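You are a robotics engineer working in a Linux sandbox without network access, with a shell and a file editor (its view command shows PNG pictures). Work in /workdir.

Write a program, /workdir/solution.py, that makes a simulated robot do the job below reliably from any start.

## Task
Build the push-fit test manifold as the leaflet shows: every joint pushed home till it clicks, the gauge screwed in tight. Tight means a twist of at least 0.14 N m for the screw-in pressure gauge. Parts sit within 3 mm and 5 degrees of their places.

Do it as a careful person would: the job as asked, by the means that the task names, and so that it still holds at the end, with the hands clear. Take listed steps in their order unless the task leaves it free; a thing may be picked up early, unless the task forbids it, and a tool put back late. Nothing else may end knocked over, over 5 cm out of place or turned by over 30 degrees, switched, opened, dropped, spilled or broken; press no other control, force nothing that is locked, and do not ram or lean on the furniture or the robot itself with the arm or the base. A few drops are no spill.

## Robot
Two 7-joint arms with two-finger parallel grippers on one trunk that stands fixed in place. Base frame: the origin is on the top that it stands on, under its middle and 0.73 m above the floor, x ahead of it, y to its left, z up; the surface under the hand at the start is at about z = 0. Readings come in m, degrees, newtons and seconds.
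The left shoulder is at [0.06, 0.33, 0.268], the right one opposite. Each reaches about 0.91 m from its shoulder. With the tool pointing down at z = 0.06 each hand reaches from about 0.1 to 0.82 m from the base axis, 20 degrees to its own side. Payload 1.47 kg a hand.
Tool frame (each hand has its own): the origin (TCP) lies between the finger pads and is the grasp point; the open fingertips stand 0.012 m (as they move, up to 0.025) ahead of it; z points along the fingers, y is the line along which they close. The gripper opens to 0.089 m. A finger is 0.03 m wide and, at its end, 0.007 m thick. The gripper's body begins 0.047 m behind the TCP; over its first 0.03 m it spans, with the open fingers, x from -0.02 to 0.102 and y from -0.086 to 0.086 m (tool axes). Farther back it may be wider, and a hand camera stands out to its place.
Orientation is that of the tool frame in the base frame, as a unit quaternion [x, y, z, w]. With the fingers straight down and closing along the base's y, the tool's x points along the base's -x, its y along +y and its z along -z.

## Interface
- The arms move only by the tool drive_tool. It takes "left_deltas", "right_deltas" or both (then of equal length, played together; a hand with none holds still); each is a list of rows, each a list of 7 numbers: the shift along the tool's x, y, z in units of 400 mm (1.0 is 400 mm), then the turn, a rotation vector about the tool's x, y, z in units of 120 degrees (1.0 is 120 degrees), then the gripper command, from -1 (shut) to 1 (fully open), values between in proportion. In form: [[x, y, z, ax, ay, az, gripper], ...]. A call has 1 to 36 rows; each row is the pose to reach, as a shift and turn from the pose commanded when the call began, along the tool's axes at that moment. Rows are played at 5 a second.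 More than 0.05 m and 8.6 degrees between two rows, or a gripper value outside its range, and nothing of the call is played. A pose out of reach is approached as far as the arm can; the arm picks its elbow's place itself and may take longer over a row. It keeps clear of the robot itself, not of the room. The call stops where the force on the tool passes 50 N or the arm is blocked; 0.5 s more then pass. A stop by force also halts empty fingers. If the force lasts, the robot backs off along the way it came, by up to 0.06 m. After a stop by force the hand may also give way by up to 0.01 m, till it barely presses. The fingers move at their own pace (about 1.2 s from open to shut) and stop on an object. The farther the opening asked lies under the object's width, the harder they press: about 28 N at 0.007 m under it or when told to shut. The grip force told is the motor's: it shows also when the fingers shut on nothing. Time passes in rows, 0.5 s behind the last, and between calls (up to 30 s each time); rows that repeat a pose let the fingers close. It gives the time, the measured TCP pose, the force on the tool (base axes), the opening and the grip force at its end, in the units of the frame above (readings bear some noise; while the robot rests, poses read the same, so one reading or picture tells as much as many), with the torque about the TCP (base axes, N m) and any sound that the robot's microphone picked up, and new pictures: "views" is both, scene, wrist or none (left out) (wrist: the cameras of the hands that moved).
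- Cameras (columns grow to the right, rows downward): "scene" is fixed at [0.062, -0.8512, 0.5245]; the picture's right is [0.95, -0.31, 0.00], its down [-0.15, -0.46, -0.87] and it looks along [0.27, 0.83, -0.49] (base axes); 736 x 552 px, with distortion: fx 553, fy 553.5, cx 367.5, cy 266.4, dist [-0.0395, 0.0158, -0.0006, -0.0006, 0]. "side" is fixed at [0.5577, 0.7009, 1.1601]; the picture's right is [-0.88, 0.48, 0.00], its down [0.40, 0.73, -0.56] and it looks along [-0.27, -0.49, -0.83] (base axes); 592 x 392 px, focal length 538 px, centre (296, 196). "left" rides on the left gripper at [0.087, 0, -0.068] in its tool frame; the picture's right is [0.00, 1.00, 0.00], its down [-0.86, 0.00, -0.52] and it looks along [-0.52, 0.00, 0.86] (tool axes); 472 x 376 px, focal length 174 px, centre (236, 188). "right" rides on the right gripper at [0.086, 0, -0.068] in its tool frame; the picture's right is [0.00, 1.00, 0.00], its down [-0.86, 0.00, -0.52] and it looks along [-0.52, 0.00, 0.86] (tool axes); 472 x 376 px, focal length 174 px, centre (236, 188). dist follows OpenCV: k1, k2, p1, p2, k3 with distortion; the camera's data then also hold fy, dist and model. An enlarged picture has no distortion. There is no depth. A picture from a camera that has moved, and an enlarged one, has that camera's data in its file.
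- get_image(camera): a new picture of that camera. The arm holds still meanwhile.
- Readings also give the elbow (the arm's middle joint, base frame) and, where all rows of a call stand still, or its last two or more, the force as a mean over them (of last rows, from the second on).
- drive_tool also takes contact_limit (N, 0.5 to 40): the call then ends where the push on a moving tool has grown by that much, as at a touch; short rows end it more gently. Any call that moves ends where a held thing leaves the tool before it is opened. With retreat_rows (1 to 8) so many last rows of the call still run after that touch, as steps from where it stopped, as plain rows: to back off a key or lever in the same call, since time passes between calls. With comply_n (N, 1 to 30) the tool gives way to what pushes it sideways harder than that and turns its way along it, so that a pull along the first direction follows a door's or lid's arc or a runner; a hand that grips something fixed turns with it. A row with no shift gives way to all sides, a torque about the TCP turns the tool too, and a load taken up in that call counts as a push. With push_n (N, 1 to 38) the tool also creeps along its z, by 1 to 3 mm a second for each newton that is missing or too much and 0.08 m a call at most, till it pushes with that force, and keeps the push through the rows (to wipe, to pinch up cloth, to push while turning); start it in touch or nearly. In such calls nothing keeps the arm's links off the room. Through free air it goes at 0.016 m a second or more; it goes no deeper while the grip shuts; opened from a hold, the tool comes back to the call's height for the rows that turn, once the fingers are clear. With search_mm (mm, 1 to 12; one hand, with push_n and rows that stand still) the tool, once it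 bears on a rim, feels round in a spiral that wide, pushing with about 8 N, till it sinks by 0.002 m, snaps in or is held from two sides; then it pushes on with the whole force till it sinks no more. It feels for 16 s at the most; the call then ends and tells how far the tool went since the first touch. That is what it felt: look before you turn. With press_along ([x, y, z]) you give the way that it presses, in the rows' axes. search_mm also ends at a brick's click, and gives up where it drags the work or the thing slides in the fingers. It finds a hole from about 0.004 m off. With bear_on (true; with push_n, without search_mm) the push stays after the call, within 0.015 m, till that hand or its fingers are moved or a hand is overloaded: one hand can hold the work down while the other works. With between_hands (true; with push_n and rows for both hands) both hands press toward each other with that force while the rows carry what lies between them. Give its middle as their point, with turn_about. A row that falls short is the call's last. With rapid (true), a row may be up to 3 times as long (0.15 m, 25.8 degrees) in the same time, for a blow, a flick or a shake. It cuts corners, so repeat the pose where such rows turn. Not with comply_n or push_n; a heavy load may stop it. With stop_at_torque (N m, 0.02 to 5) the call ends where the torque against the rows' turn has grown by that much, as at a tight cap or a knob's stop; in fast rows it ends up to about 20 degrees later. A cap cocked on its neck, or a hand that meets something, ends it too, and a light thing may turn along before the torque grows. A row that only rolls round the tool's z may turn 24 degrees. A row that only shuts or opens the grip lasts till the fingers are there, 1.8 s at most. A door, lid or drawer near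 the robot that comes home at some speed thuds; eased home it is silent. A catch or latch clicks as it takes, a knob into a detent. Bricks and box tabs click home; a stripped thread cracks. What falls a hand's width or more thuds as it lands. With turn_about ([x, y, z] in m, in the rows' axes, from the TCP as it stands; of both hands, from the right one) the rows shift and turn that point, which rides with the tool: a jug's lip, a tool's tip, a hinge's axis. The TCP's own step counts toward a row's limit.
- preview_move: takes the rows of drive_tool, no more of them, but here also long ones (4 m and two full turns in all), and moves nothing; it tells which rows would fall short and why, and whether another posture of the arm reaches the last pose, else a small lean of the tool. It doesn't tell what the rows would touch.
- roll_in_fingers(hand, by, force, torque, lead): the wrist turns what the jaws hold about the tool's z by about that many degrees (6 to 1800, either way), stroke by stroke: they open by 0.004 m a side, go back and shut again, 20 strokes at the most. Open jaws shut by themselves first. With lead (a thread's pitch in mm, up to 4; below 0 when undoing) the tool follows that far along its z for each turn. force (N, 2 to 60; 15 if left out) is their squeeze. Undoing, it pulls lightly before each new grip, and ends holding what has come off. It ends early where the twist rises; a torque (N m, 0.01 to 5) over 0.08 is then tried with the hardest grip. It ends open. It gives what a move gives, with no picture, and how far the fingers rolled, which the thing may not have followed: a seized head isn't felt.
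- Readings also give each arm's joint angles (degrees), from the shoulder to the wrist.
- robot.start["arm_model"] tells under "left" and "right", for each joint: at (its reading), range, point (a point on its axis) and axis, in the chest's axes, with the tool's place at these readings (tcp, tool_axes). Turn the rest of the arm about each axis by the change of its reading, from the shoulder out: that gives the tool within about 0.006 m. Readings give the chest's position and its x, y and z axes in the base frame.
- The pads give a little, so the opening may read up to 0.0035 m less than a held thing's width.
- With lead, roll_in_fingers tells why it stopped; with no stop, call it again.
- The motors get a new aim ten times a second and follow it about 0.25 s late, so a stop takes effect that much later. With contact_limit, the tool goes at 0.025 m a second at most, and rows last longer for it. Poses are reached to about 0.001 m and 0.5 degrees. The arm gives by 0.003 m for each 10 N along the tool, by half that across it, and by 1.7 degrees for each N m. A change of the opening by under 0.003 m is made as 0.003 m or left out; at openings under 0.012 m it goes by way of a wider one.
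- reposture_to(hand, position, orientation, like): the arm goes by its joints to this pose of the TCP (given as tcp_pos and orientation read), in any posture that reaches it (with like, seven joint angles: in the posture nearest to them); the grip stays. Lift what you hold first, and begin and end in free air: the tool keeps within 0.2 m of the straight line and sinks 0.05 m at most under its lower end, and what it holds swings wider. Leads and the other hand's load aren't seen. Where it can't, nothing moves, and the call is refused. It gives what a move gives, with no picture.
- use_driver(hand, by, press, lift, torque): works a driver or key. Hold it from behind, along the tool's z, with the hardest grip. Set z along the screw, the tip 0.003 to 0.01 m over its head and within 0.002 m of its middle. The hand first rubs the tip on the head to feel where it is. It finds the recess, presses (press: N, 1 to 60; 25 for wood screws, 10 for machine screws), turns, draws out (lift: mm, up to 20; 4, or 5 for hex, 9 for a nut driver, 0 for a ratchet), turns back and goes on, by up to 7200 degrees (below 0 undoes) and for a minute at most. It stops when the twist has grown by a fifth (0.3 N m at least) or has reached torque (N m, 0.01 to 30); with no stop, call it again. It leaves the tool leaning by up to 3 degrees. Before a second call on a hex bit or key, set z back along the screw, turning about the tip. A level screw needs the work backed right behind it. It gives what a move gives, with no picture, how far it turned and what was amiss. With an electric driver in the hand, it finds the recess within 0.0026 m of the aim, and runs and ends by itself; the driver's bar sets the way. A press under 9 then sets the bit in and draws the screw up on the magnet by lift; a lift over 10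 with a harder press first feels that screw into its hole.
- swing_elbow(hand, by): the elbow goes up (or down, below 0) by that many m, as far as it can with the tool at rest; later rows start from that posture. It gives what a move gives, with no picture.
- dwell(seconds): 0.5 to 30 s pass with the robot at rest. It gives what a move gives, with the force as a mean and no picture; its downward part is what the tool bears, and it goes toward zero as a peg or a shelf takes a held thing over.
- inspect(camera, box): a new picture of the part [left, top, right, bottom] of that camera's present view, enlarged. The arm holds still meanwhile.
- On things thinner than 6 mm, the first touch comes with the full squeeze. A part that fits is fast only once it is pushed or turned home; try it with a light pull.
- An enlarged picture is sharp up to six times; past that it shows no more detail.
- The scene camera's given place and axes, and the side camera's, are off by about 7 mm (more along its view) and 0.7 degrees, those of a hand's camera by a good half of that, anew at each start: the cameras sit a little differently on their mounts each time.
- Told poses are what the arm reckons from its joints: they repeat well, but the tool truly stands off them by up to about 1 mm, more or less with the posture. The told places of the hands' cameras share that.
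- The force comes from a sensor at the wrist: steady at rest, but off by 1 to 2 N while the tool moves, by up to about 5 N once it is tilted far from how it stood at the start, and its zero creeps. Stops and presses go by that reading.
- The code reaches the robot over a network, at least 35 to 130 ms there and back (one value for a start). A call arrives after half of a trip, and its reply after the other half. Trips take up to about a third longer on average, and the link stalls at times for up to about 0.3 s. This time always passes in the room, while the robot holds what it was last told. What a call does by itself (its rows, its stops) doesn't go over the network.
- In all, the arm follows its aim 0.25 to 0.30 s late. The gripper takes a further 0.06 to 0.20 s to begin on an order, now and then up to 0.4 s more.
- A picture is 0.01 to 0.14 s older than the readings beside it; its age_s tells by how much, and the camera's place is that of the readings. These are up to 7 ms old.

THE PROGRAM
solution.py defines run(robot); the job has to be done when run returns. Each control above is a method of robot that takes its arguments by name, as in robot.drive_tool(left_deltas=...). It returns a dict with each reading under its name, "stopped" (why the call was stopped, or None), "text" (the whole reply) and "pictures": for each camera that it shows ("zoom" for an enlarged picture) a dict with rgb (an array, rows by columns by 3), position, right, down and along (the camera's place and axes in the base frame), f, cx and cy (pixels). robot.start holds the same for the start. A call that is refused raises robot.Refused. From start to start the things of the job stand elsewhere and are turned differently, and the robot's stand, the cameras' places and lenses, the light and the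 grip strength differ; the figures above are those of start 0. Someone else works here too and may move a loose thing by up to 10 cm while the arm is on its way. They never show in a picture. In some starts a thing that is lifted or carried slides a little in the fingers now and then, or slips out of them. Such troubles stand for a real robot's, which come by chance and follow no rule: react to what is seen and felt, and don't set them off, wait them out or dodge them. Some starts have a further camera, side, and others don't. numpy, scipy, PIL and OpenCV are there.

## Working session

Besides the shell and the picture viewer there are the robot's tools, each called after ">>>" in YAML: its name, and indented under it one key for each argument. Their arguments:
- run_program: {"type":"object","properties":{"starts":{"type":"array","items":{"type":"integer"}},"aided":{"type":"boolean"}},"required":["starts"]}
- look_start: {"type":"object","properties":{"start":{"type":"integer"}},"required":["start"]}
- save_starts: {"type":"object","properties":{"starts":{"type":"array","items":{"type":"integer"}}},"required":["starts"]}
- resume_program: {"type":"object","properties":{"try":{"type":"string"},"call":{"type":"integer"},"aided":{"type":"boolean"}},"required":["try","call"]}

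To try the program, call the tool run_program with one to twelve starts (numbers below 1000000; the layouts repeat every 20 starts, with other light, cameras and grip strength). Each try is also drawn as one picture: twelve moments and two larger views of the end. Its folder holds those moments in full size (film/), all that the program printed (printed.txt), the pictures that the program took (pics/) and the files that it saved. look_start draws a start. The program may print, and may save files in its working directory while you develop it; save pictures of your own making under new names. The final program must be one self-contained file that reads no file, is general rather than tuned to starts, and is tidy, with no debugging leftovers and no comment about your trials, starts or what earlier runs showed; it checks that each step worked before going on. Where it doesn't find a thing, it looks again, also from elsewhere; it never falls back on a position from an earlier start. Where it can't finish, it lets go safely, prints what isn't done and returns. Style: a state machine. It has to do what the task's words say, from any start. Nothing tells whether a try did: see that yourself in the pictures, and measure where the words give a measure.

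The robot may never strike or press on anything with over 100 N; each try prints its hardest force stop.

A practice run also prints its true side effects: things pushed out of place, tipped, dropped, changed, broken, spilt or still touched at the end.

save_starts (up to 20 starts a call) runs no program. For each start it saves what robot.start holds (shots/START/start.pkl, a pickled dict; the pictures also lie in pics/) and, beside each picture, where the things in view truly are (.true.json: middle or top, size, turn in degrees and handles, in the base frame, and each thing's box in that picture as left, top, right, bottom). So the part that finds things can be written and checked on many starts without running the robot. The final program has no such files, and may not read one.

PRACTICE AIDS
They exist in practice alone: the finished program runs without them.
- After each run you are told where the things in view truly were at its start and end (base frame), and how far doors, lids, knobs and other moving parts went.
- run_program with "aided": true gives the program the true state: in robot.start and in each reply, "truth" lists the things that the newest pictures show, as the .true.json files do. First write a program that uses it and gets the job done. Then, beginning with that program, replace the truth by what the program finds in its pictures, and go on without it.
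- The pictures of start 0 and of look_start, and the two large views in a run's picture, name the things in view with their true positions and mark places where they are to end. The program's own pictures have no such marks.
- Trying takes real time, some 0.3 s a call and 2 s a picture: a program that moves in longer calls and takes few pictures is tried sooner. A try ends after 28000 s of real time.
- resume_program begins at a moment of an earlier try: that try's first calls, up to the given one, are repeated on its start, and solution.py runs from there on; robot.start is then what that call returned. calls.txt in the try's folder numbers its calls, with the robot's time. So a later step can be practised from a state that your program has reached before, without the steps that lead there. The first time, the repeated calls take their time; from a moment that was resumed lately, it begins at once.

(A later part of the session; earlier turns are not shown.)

View /workdir/start0/pics/000_scene.png

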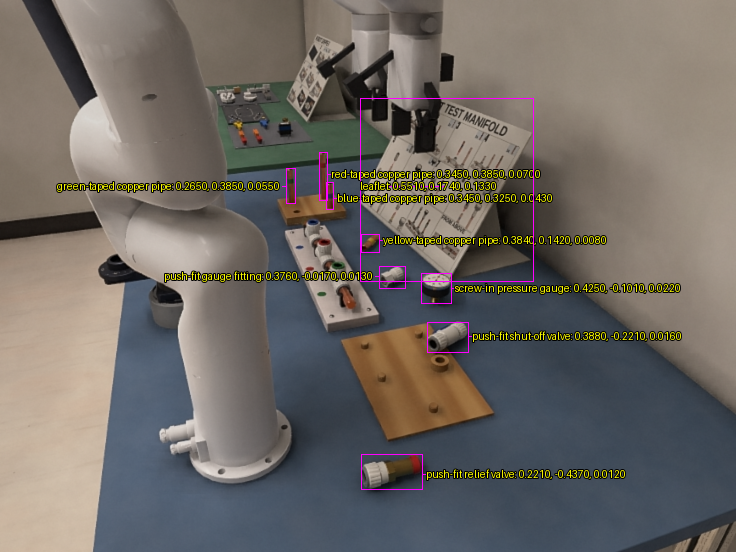

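```bash
cd /workdir && ls runs/007_start0 runs/008_start0 runs/006_start0 runs/005_start0 view && cat tools/mont.py
```

```text
runs/005_start0:
calls.txt
film
film.png
pics
pics.pkl
printed.txt
solution.py
w0.png
w1.png
w2.png
w3.png
w4.png
w5.png
w6.png
z0_0.png
z0_1.png
z0_2.png
z1_0.png
z1_1.png
z1_2.png
z2_0.png
z2_1.png
z2_2.png
z3_0.png
z3_1.png
z3_2.png
z4_0.png
z4_1.png
z4_2.png
z5_0.png
z5_1.png
z5_2.png
z6_0.png
z6_1.png
z6_2.png

runs/006_start0:
blue_done.png
blue_grip.png
blue_over.png
blue_overz.png
calls.txt
film
film.png
green_done.png
green_grip.png
green_over.png
green_overz.png
pics
pics.pkl
printed.txt
red_done.png
red_grip.png
red_over.png
red_overz.png
solution.py

runs/007_start0:
calls.txt
film
film.png
fit_obl.png
fit_top.png
gauge_obl.png
gauge_top.png
pics
pics.pkl
printed.txt
relief_obl.png
relief_top.png
solution.py
stop_obl.png
stop_top.png
valve_obl.png
valve_top.png
w0.png
w1.png
w2.png
w3.png
w4.png
w5.png
w6.png
z0_0.png
z0_1.png
z1_0.png
z1_1.png
z2_0.png
z2_1.png
z3_0.png
z3_1.png
z4_0.png
z4_1.png
z5_0.png
z5_1.png
z6_0.png
z6_1.png

runs/008_start0:
calls.txt
f20.png
f40.png
f60.png
f88.png
film
film.png
g_30.png
g_open.png
g_side.png
pics
pics.pkl
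printed.txt
s0.png
s0_0.png
s0_1.png
s1.png
s1_0.png
s1_1.png
s2.png
s2_0.png
s2_1.png
s3.png
s3_0.png
s3_1.png
solution.py

view:
a.png
b.png
scenes0.png
scenes1.png
scenes2.png
scenes3.png
import cv2,sys,numpy as np,glob
# mont.py out ncols scale files...
out,n,sc=sys.argv[1],int(sys.argv[2]),float(sys.argv[3])
ims=[]
for f in sys.argv[4:]:
    im=cv2.imread(f)
    if im is None: print('missing',f); continue
    if ims: im=cv2.resize(im,ims[0].shape[1::-1],interpolation=cv2.INTER_AREA)
    else: im=cv2.resize(im,None,fx=sc,fy=sc,interpolation=cv2.INTER_AREA if sc<1 else cv2.INTER_CUBIC)
    cv2.putText(im,f.split('/')[-1][:-4],(4,14),0,0.45,(0,255,255),1); ims.append(im)
while len(ims)%n: ims.append(ims[0]*0)
cv2.imwrite(out,np.vstack([np.hstack(ims[i:i+n]) for i in range(0,len(ims),n)]))
```

```bash
cd /workdir && python tools/mont.py view/a.png 4 0.85 runs/007_start0/{fit,gauge,valve,relief,stop}_{top,obl}.png runs/006_start0/{blue_overz,red_overz}.png && python tools/mont.py view/b.png 4 0.85 runs/008_start0/{s0,s0_0,s0_1,s1,s1_1,s2,s3,s3_0,f88,f60,f40,f20}.png
```

```text
(no output)
```

View /workdir/view/a.png

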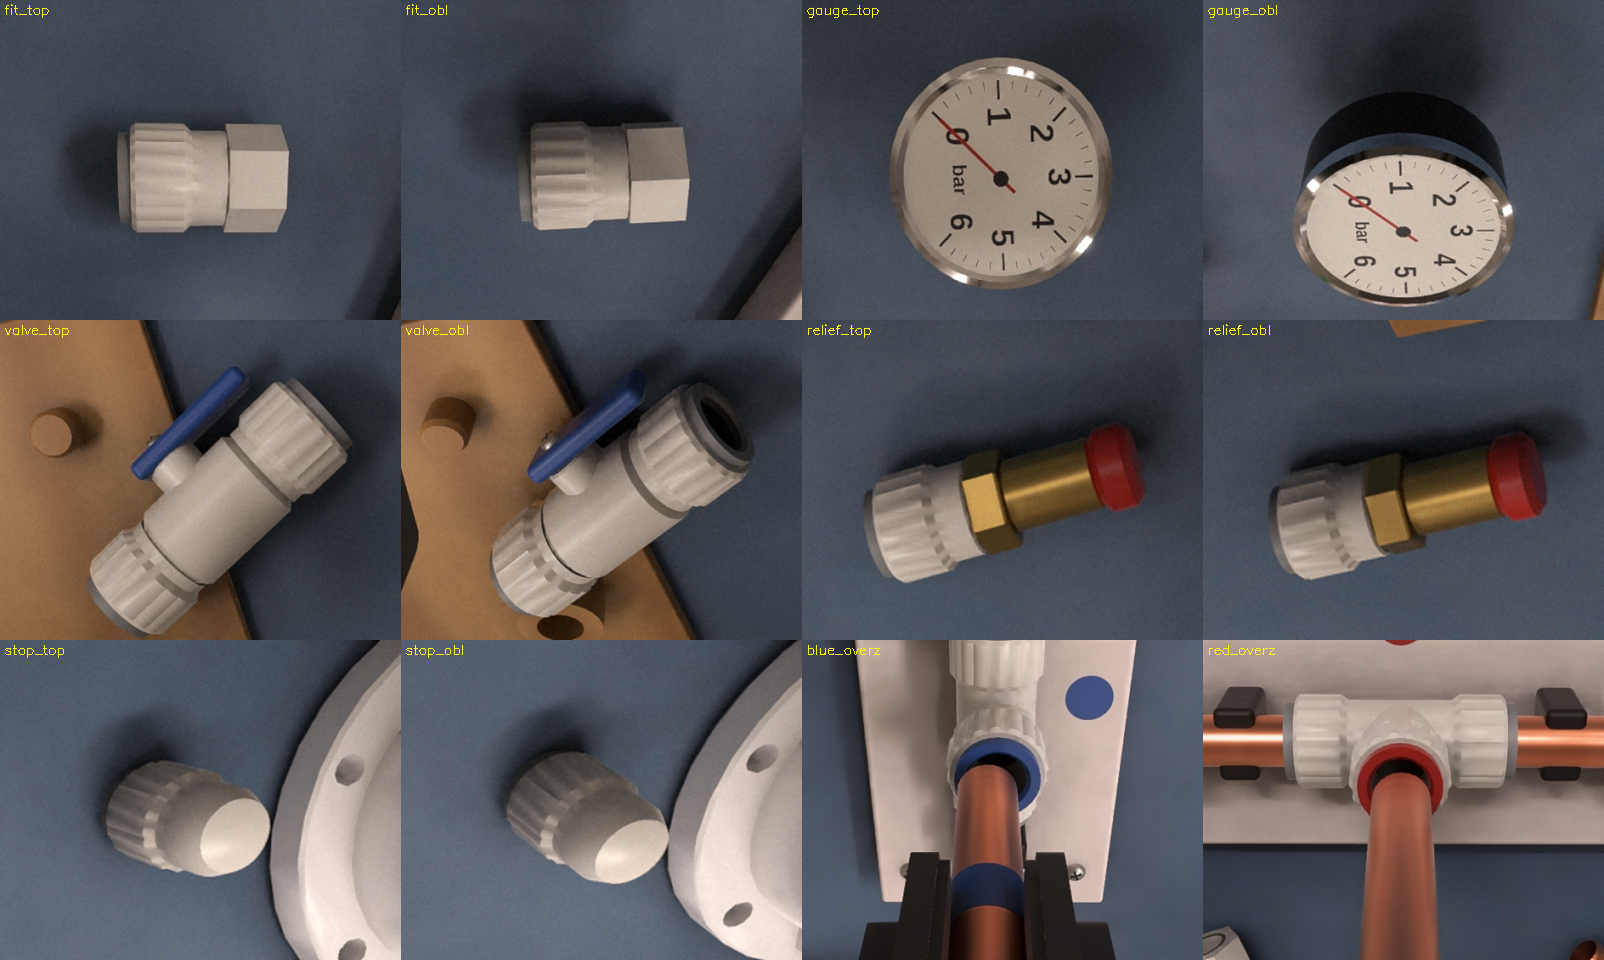

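View /workdir/view/b.png

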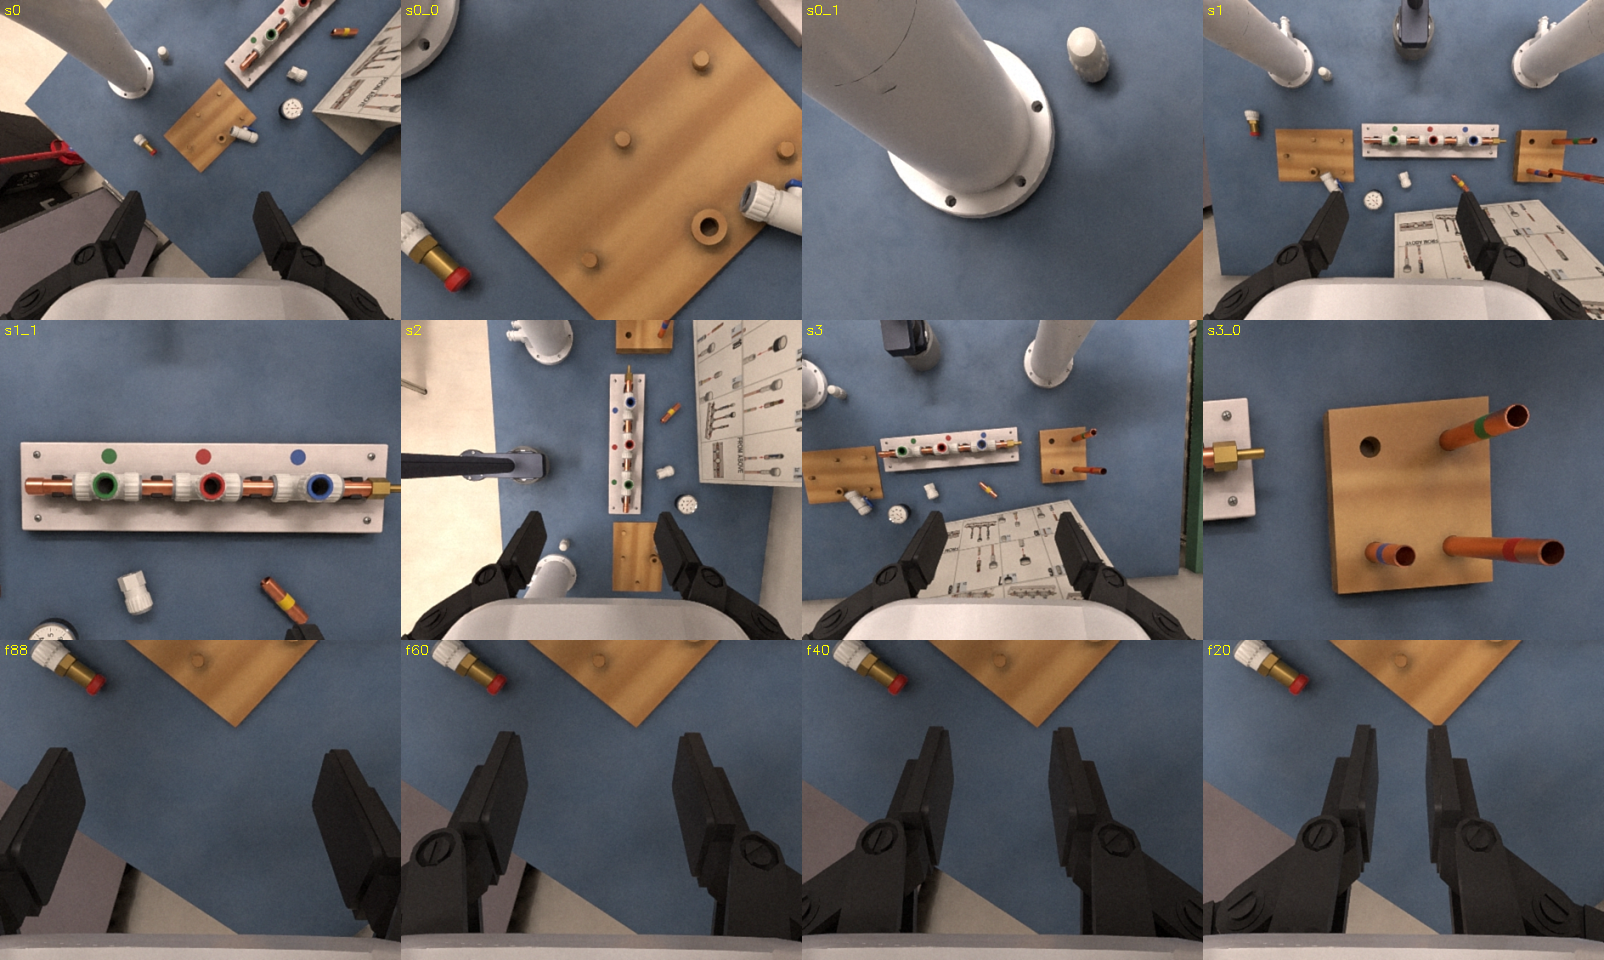

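```bash
cd /workdir && python -c "
import pickle,numpy as np
np.set_printoptions(precision=4,suppress=True,linewidth=200)
for n in (0,7):
  s=pickle.load(open(f'shots/{n}/start.pkl','rb'))
  print([k for k in s])
  for h in ('left','right'):
    m=s['arm_model'][h]
    for k,v in m.items(): print(h,k,np.array(v).tolist() if not isinstance(v,str) else v)
  print(s['chest position'],s['chest axes'])
for n in range(20):
  s=pickle.load(open(f'shots/{n}/start.pkl','rb'))
  print(n,s['left_tcp_pos'],s['right_tcp_pos'],s['left_joint angles'],s['right_joint angles'],s['chest position'])
"; cat runs/006_start0/solution.py | tail -40
```

```text
['stopped', 'text', 'clock', 'left_tcp_pos', 'left_orientation', 'left_contact_force', 'left_wrist_torque', 'left_width', 'left_finger_force', 'left_joint angles', 'left_elbow', 'right_tcp_pos', 'right_orientation', 'right_contact_force', 'right_wrist_torque', 'right_width', 'right_finger_force', 'right_joint angles', 'right_elbow', 'chest position', 'chest axes', 'pictures', 'arm_model']
left at [68.8, -29.15, -42.04, 129.92, -19.89, 73.57, -143.59]
left range [[-175.0, 175.0], [-116.0, 118.0], [-175.0, 175.0], [-3.0, 181.0], [-175.0, 175.0], [-95.0, 178.0], [-175.0, 175.0]]
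left point [[0.06, 0.33, 0.0], [0.06, 0.33, 0.0], [0.0084, 0.4631, 0.2559], [0.0535, 0.444, 0.2749], [0.3501, 0.2579, 0.2479], [0.3501, 0.2579, 0.2479], [0.4112, 0.2128, 0.1509]]
left axis [[0.0, 0.0, -1.0], [0.9324, 0.3616, 0.0], [0.1761, -0.4541, -0.8734], [0.4809, 0.8138, -0.3262], [-0.7717, 0.5695, 0.2831], [0.5938, 0.8046, 0.0002], [0.0, -0.0002, 1.0]]
left slides [False, False, False, False, False, False, False]
left tcp [0.4112, 0.2129, 0.0011]
left tool_axes [[-1.0, 0.0003, 0.0], [0.0003, 1.0, 0.0002], [0.0, 0.0002, -1.0]]
right at [37.1, -11.21, 1.87, 118.51, 0.36, 72.61, -141.12]
right range [[-175.0, 175.0], [-116.0, 118.0], [-175.0, 175.0], [-3.0, 181.0], [-175.0, 175.0], [-95.0, 178.0], [-175.0, 175.0]]
right point [[0.06, -0.33, 0.0], [0.06, -0.33, 0.0], [0.0146, -0.3644, 0.2874], [0.0546, -0.3319, 0.2976], [0.327, -0.1121, 0.2698], [0.327, -0.1121, 0.2698], [0.3864, -0.0644, 0.1729]]
right axis [[0.0, 0.0, 1.0], [-0.6032, 0.7976, 0.0], [-0.1551, -0.1173, 0.9809], [-0.6284, 0.7779, -0.0063], [0.7439, 0.5985, -0.2974], [-0.6269, 0.7791, -0.0003], [0.0013, 0.0007, -1.0]]
right slides [False, False, False, False, False, False, False]
right tcp [0.3865, -0.0643, 0.0231]
right tool_axes [[-1.0, 0.0011, -0.0013], [0.0011, 1.0, 0.0007], [0.0013, 0.0007, -1.0]]
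[0.0001, 0.0, 0.2679] [[1.0, -0.0004, 0.0], [0.0004, 1.0, 0.0], [0.0, 0.0, 1.0]]
['stopped', 'text', 'clock', 'left_tcp_pos', 'left_orientation', 'left_contact_force', 'left_wrist_torque', 'left_width', 'left_finger_force', 'left_joint angles', 'left_elbow', 'right_tcp_pos', 'right_orientation', 'right_contact_force', 'right_wrist_torque', 'right_width', 'right_finger_force', 'right_joint angles', 'right_elbow', 'chest position', 'chest axes', 'pictures', 'arm_model']
left at [39.79, -11.45, -0.72, 120.16, -0.18, 71.29, -140.96]
left range [[-175.0, 175.0], [-116.0, 118.0], [-175.0, 175.0], [-3.0, 181.0], [-175.0, 175.0], [-95.0, 178.0], [-175.0, 175.0]]
left point [[0.06, 0.33, 0.0], [0.06, 0.33, 0.0], [0.0153, 0.3672, 0.2872], [0.0553, 0.3348, 0.2976], [0.3263, 0.1145, 0.2612], [0.3263, 0.1145, 0.2612], [0.3853, 0.0666, 0.1642]]
left axis [[0.0, 0.0, -1.0], [0.64, 0.7683, 0.0], [0.1525, -0.127, -0.9801], [0.6305, 0.7762, -0.0025], [-0.7347, 0.5978, 0.3208], [0.6313, 0.7756, 0.0005], [-0.0003, -0.0004, 1.0]]
left slides [False, False, False, False, False, False, False]
left tcp [0.3853, 0.0666, 0.0144]
left tool_axes [[-1.0, 0.0018, -0.0003], [0.0018, 1.0, 0.0004], [0.0003, 0.0004, -1.0]]
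right at [61.46, -42.25, -24.34, 126.43, -16.06, 93.07, -137.89]
right range [[-175.0, 175.0], [-116.0, 118.0], [-175.0, 175.0], [-3.0, 181.0], [-175.0, 175.0], [-95.0, 178.0], [-175.0, 175.0]]
right point [[0.06, -0.33, 0.0], [0.06, -0.33, 0.0], [-0.0341, -0.5031, 0.2169], [0.0018, -0.4823, 0.2491], [0.2672, -0.2718, 0.3417], [0.2672, -0.2718, 0.3417], [0.3235, -0.2209, 0.2447]]
right axis [[0.0, 0.0, 1.0], [-0.8785, 0.4778, 0.0], [-0.3213, -0.5907, 0.7402], [-0.6546, 0.7034, 0.2772], [0.7414, 0.6689, 0.0534], [-0.6699, 0.7425, 0.0009], [-0.0008, 0.0006, -1.0]]
right slides [False, False, False, False, False, False, False]
right tcp [0.3234, -0.2208, 0.0949]
right tool_axes [[-1.0, 0.0009, 0.0008], [0.0009, 1.0, 0.0006], [-0.0008, 0.0006, -1.0]]
[-0.0001, -0.0001, 0.2681] [[1.0, -0.0004, 0.0], [0.0004, 1.0, 0.0], [0.0, 0.0, 1.0]]
0 [0.4114, 0.2129, 0.2691] [0.3866, -0.0647, 0.291] [68.8, -29.1, -42.0, 129.9, -19.9, 73.6, -143.6] [37.1, -11.2, 1.9, 118.5, 0.4, 72.6, -141.1] [0.0001, 0.0, 0.2679]
1 [0.467, 0.2297, 0.2676] [0.4375, -0.1507, 0.2665] [78.5, -21.9, -56.7, 121.4, -19.1, 72.0, -150.1] [83.3, -19.0, -51.6, 122.0, -15.6, 70.8, -141.3] [-0.0001, 0.0, 0.2681]
2 [0.3549, 0.1664, 0.3522] [0.3783, -0.1017, 0.3191] [61.1, -30.4, -23.5, 122.0, -11.7, 86.3, -138.7] [47.7, -17.3, -10.2, 119.3, -3.1, 77.7, -141.4] [-0.0, 0.0002, 0.2681]
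3 [0.4203, 0.1946, 0.2848] [0.4403, -0.142, 0.2826] [70.5, -25.6, -41.9, 125.4, -17.3, 74.9, -143.8] [84.4, -17.6, -51.6, 118.6, -14.3, 73.1, -141.5] [-0.0001, -0.0001, 0.268]
4 [0.3775, 0.2676, 0.3011] [0.3891, -0.0446, 0.2868] [65.1, -42.4, -38.9, 131.6, -25.1, 84.5, -143.2] [37.1, -8.2, 3.6, 116.1, 0.5, 72.1, -139.4] [-0.0, -0.0002, 0.268]
5 [0.3811, 0.262, 0.3238] [0.3741, -0.1146, 0.3564] [34.1, -31.0, -16.8, 128.5, -8.7, 81.6, -159.2] [60.1, -20.2, -20.7, 114.5, -7.1, 84.5, -138.8] [0.0001, 0.0001, 0.2679]
6 [0.3986, 0.2348, 0.2734] [0.379, -0.0996, 0.3415] [80.4, -42.6, -49.3, 131.2, -31.3, 81.3, -134.9] [47.8, -16.8, -10.1, 115.2, -2.8, 81.3, -141.3] [0.0, 0.0, 0.268]
7 [0.3853, 0.0665, 0.2823] [0.3234, -0.2209, 0.3628] [39.8, -11.4, -0.7, 120.2, -0.2, 71.3, -141.0] [61.5, -42.3, -24.3, 126.4, -16.1, 93.1, -137.9] [-0.0001, -0.0001, 0.2681]
8 [0.3817, 0.2604, 0.328] [0.3181, -0.0399, 0.3719] [50.6, -34.4, -28.3, 127.2, -15.4, 84.1, -151.6] [42.6, -16.9, 4.7, 110.6, 1.3, 86.2, -133.0] [0.0001, 0.0, 0.268]
9 [0.4995, 0.2571, 0.3183] [0.434, -0.33, 0.3182] [99.5, -34.7, -69.6, 107.5, -32.2, 86.6, -144.0] [77.9, -46.0, -53.6, 119.9, -35.4, 91.3, -146.4] [-0.0, 0.0001, 0.2681]
10 [0.4052, 0.2237, 0.2883] [0.383, -0.0813, 0.3694] [67.8, -31.8, -40.6, 128.5, -20.5, 77.6, -143.6] [43.3, -13.2, -4.8, 107.5, -1.1, 85.6, -141.3] [0.0001, -0.0002, 0.2682]
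11 [0.4987, 0.4417, 0.3051] [0.3917, 0.0157, 0.3689] [-28.1, -5.4, 13.1, 110.1, 1.2, 75.1, 164.6] [41.5, 0.7, 4.8, 93.0, -0.1, 86.3, -133.7] [-0.0002, -0.0001, 0.268]
12 [0.2703, 0.671, 0.2905] [0.3855, -0.0711, 0.3539] [-64.0, -15.1, 5.0, 122.3, 1.4, 72.8, 120.3] [38.2, -12.0, 0.3, 109.0, 0.1, 83.0, -141.5] [0.0, 0.0, 0.2682]
13 [0.3981, 0.2361, 0.3317] [0.3746, -0.1125, 0.3577] [35.9, -26.1, -16.0, 123.8, -7.0, 81.4, -157.5] [49.4, -18.8, -12.0, 114.2, -3.9, 84.3, -141.7] [0.0001, -0.0001, 0.2681]
14 [0.3807, 0.2637, 0.355] [0.373, -0.1174, 0.3272] [61.6, -37.6, -34.0, 122.1, -20.0, 90.6, -146.7] [47.2, -19.9, -10.8, 120.2, -3.8, 79.4, -142.4] [0.0001, 0.0, 0.2681]
15 [0.4578, 0.2431, 0.282] [0.4301, -0.1704, 0.2724] [75.4, -25.3, -53.4, 121.5, -20.8, 75.2, -149.7] [82.5, -24.2, -50.9, 123.7, -19.3, 73.1, -139.9] [0.0001, 0.0001, 0.2681]
16 [0.3693, 0.13, 0.3219] [0.349, -0.1776, 0.349] [54.0, -22.8, -17.2, 122.8, -6.7, 79.1, -140.7] [62.0, -33.2, -24.5, 124.0, -13.1, 86.8, -138.1] [-0.0, -0.0001, 0.268]
17 [0.2628, 0.6749, 0.3492] [0.3873, -0.0569, 0.2987] [-83.8, -16.2, 20.5, 112.6, 5.7, 82.8, 115.2] [35.5, -10.3, 4.0, 116.3, 0.8, 73.9, -140.8] [0.0, 0.0, 0.2679]
18 [0.4492, 0.1129, 0.2662] [0.3861, -0.2549, 0.3022] [26.9, -5.8, 2.1, 117.0, 0.3, 68.8, -150.9] [73.6, -43.7, -43.3, 129.6, -28.4, 85.7, -138.4] [0.0001, 0.0001, 0.2679]
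19 [0.3917, 0.2463, 0.3422] [0.3819, -0.0877, 0.3677] [82.7, -45.1, -44.9, 121.4, -30.2, 93.4, -134.4] [47.0, -14.3, -8.5, 108.8, -2.1, 85.4, -141.0] [-0.0001, 0.0001, 0.2681]
                p0,R=s.pose(cam); c=dict(position=p0+R.apply([.0865,0,-.068]),right=R.apply([0,1,0]),down=R.apply([-.856,0,-.517]),along=R.apply([-.517,0,.856]),f=174.1,cx=236,cy=188,shape=(376,472))
            else: c=dict(s.robot.start['pictures'][cam]); c['shape']=c['rgb'].shape[:2]
        H,W=c['shape']
        d=np.array(p)-c['position']; z=d@c['along']; u=c['cx']+c['f']*(d@c['right'])/z; v=c['cy']+c['f']*(d@c['down'])/z
        hh=w/z*c['f']
        q=s.robot.inspect(camera=cam,box=[int(max(0,u-hh)),int(max(0,v-hh*.8)),int(min(W,u+hh)),int(min(H,v+hh*.8))])
        s.keep(q['pictures']['zoom'],cam,name); return q['pictures']['zoom']
    def dump(s): pickle.dump(s.pics,open('pics.pkl','wb'))
def gw(w): return 2*w/0.0888-1
def run(robot):
    b=B(robot)
    b.move('right',[0.25,-0.3,0.3],ori(0))
    h='left'
    for name,xy,top,tee,off in [('red',[.345,.385],.135,[.265,.05],0),('blue',[.345,.325],.08,[.265,.145],0.002),('green',[.265,.385],.105,[.265,-.045],0.0035)]:
        L=top-.005; yaw=0 if name!='blue' else 90
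        b.move(h,[*xy,0.2],ori(yaw),g=gw(0.04),hold=1)
        b.move(h,[*xy,top-0.005],ori(yaw),hold=1)
        b.move(h,[*xy,top-0.005],ori(yaw),hold=1)
        b.still(h,1,g=-1,tag='grip'); b.still(h,2)
        b.pic(h,name+'_grip')
        b.move(h,[*xy,0.15+L],ori(yaw))
        b.move(h,[tee[0]+off,tee[1],0.15+L],ori(yaw))
        b.move(h,[tee[0]+off,tee[1],0.075+L-0.005],ori(yaw),hold=1)
        b.move(h,[tee[0]+off,tee[1],0.075+L-0.005],ori(yaw),hold=2)
        b.pic(h,name+'_over'); b.zoom(h,[*tee,0.08],0.05,name+'_overz')
        b.move(h,[tee[0]+off,tee[1],0.03+L-0.005],ori(yaw),step=0.002,contact_limit=3,tag='touch')
        b.still(h,3)
        if off>0.003:
            b.still(h,2,push_n=15,search_mm=5,tag='search')
        for F in (5,10,15,20,25,30):
            r=b.still(h,8,push_n=F,tag=f'push{F}')
            if 'click' in r['text']: break
        b.still(h,3)
        p,R=b.pose(h)
        b.move(h,p+[0,0,0.006],R,step=0.001,contact_limit=6,tag='pull')
        b.move(h,p,R)
        b.still(h,1,g=gw(0.04),tag='open')
        b.move(h,[p[0],p[1],0.25],R)
        b.pic(h,name+'_done')
    b.dump()
```

```bash
cd /workdir && python tools/mont.py view/a.png 3 1.1 runs/008_start0/{g_open,g_30,g_side}.png runs/006_start0/{blue_grip,red_grip,green_over}.png; ls runs/008_start0/film
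```

```text
00_0s.png
01_9s.png
02_15s.png
03_21s.png
04_30s.png
05_35s.png
06_42s.png
07_47s.png
08_56s.png
09_64s.png
10_69s.png
11_70s.png
```

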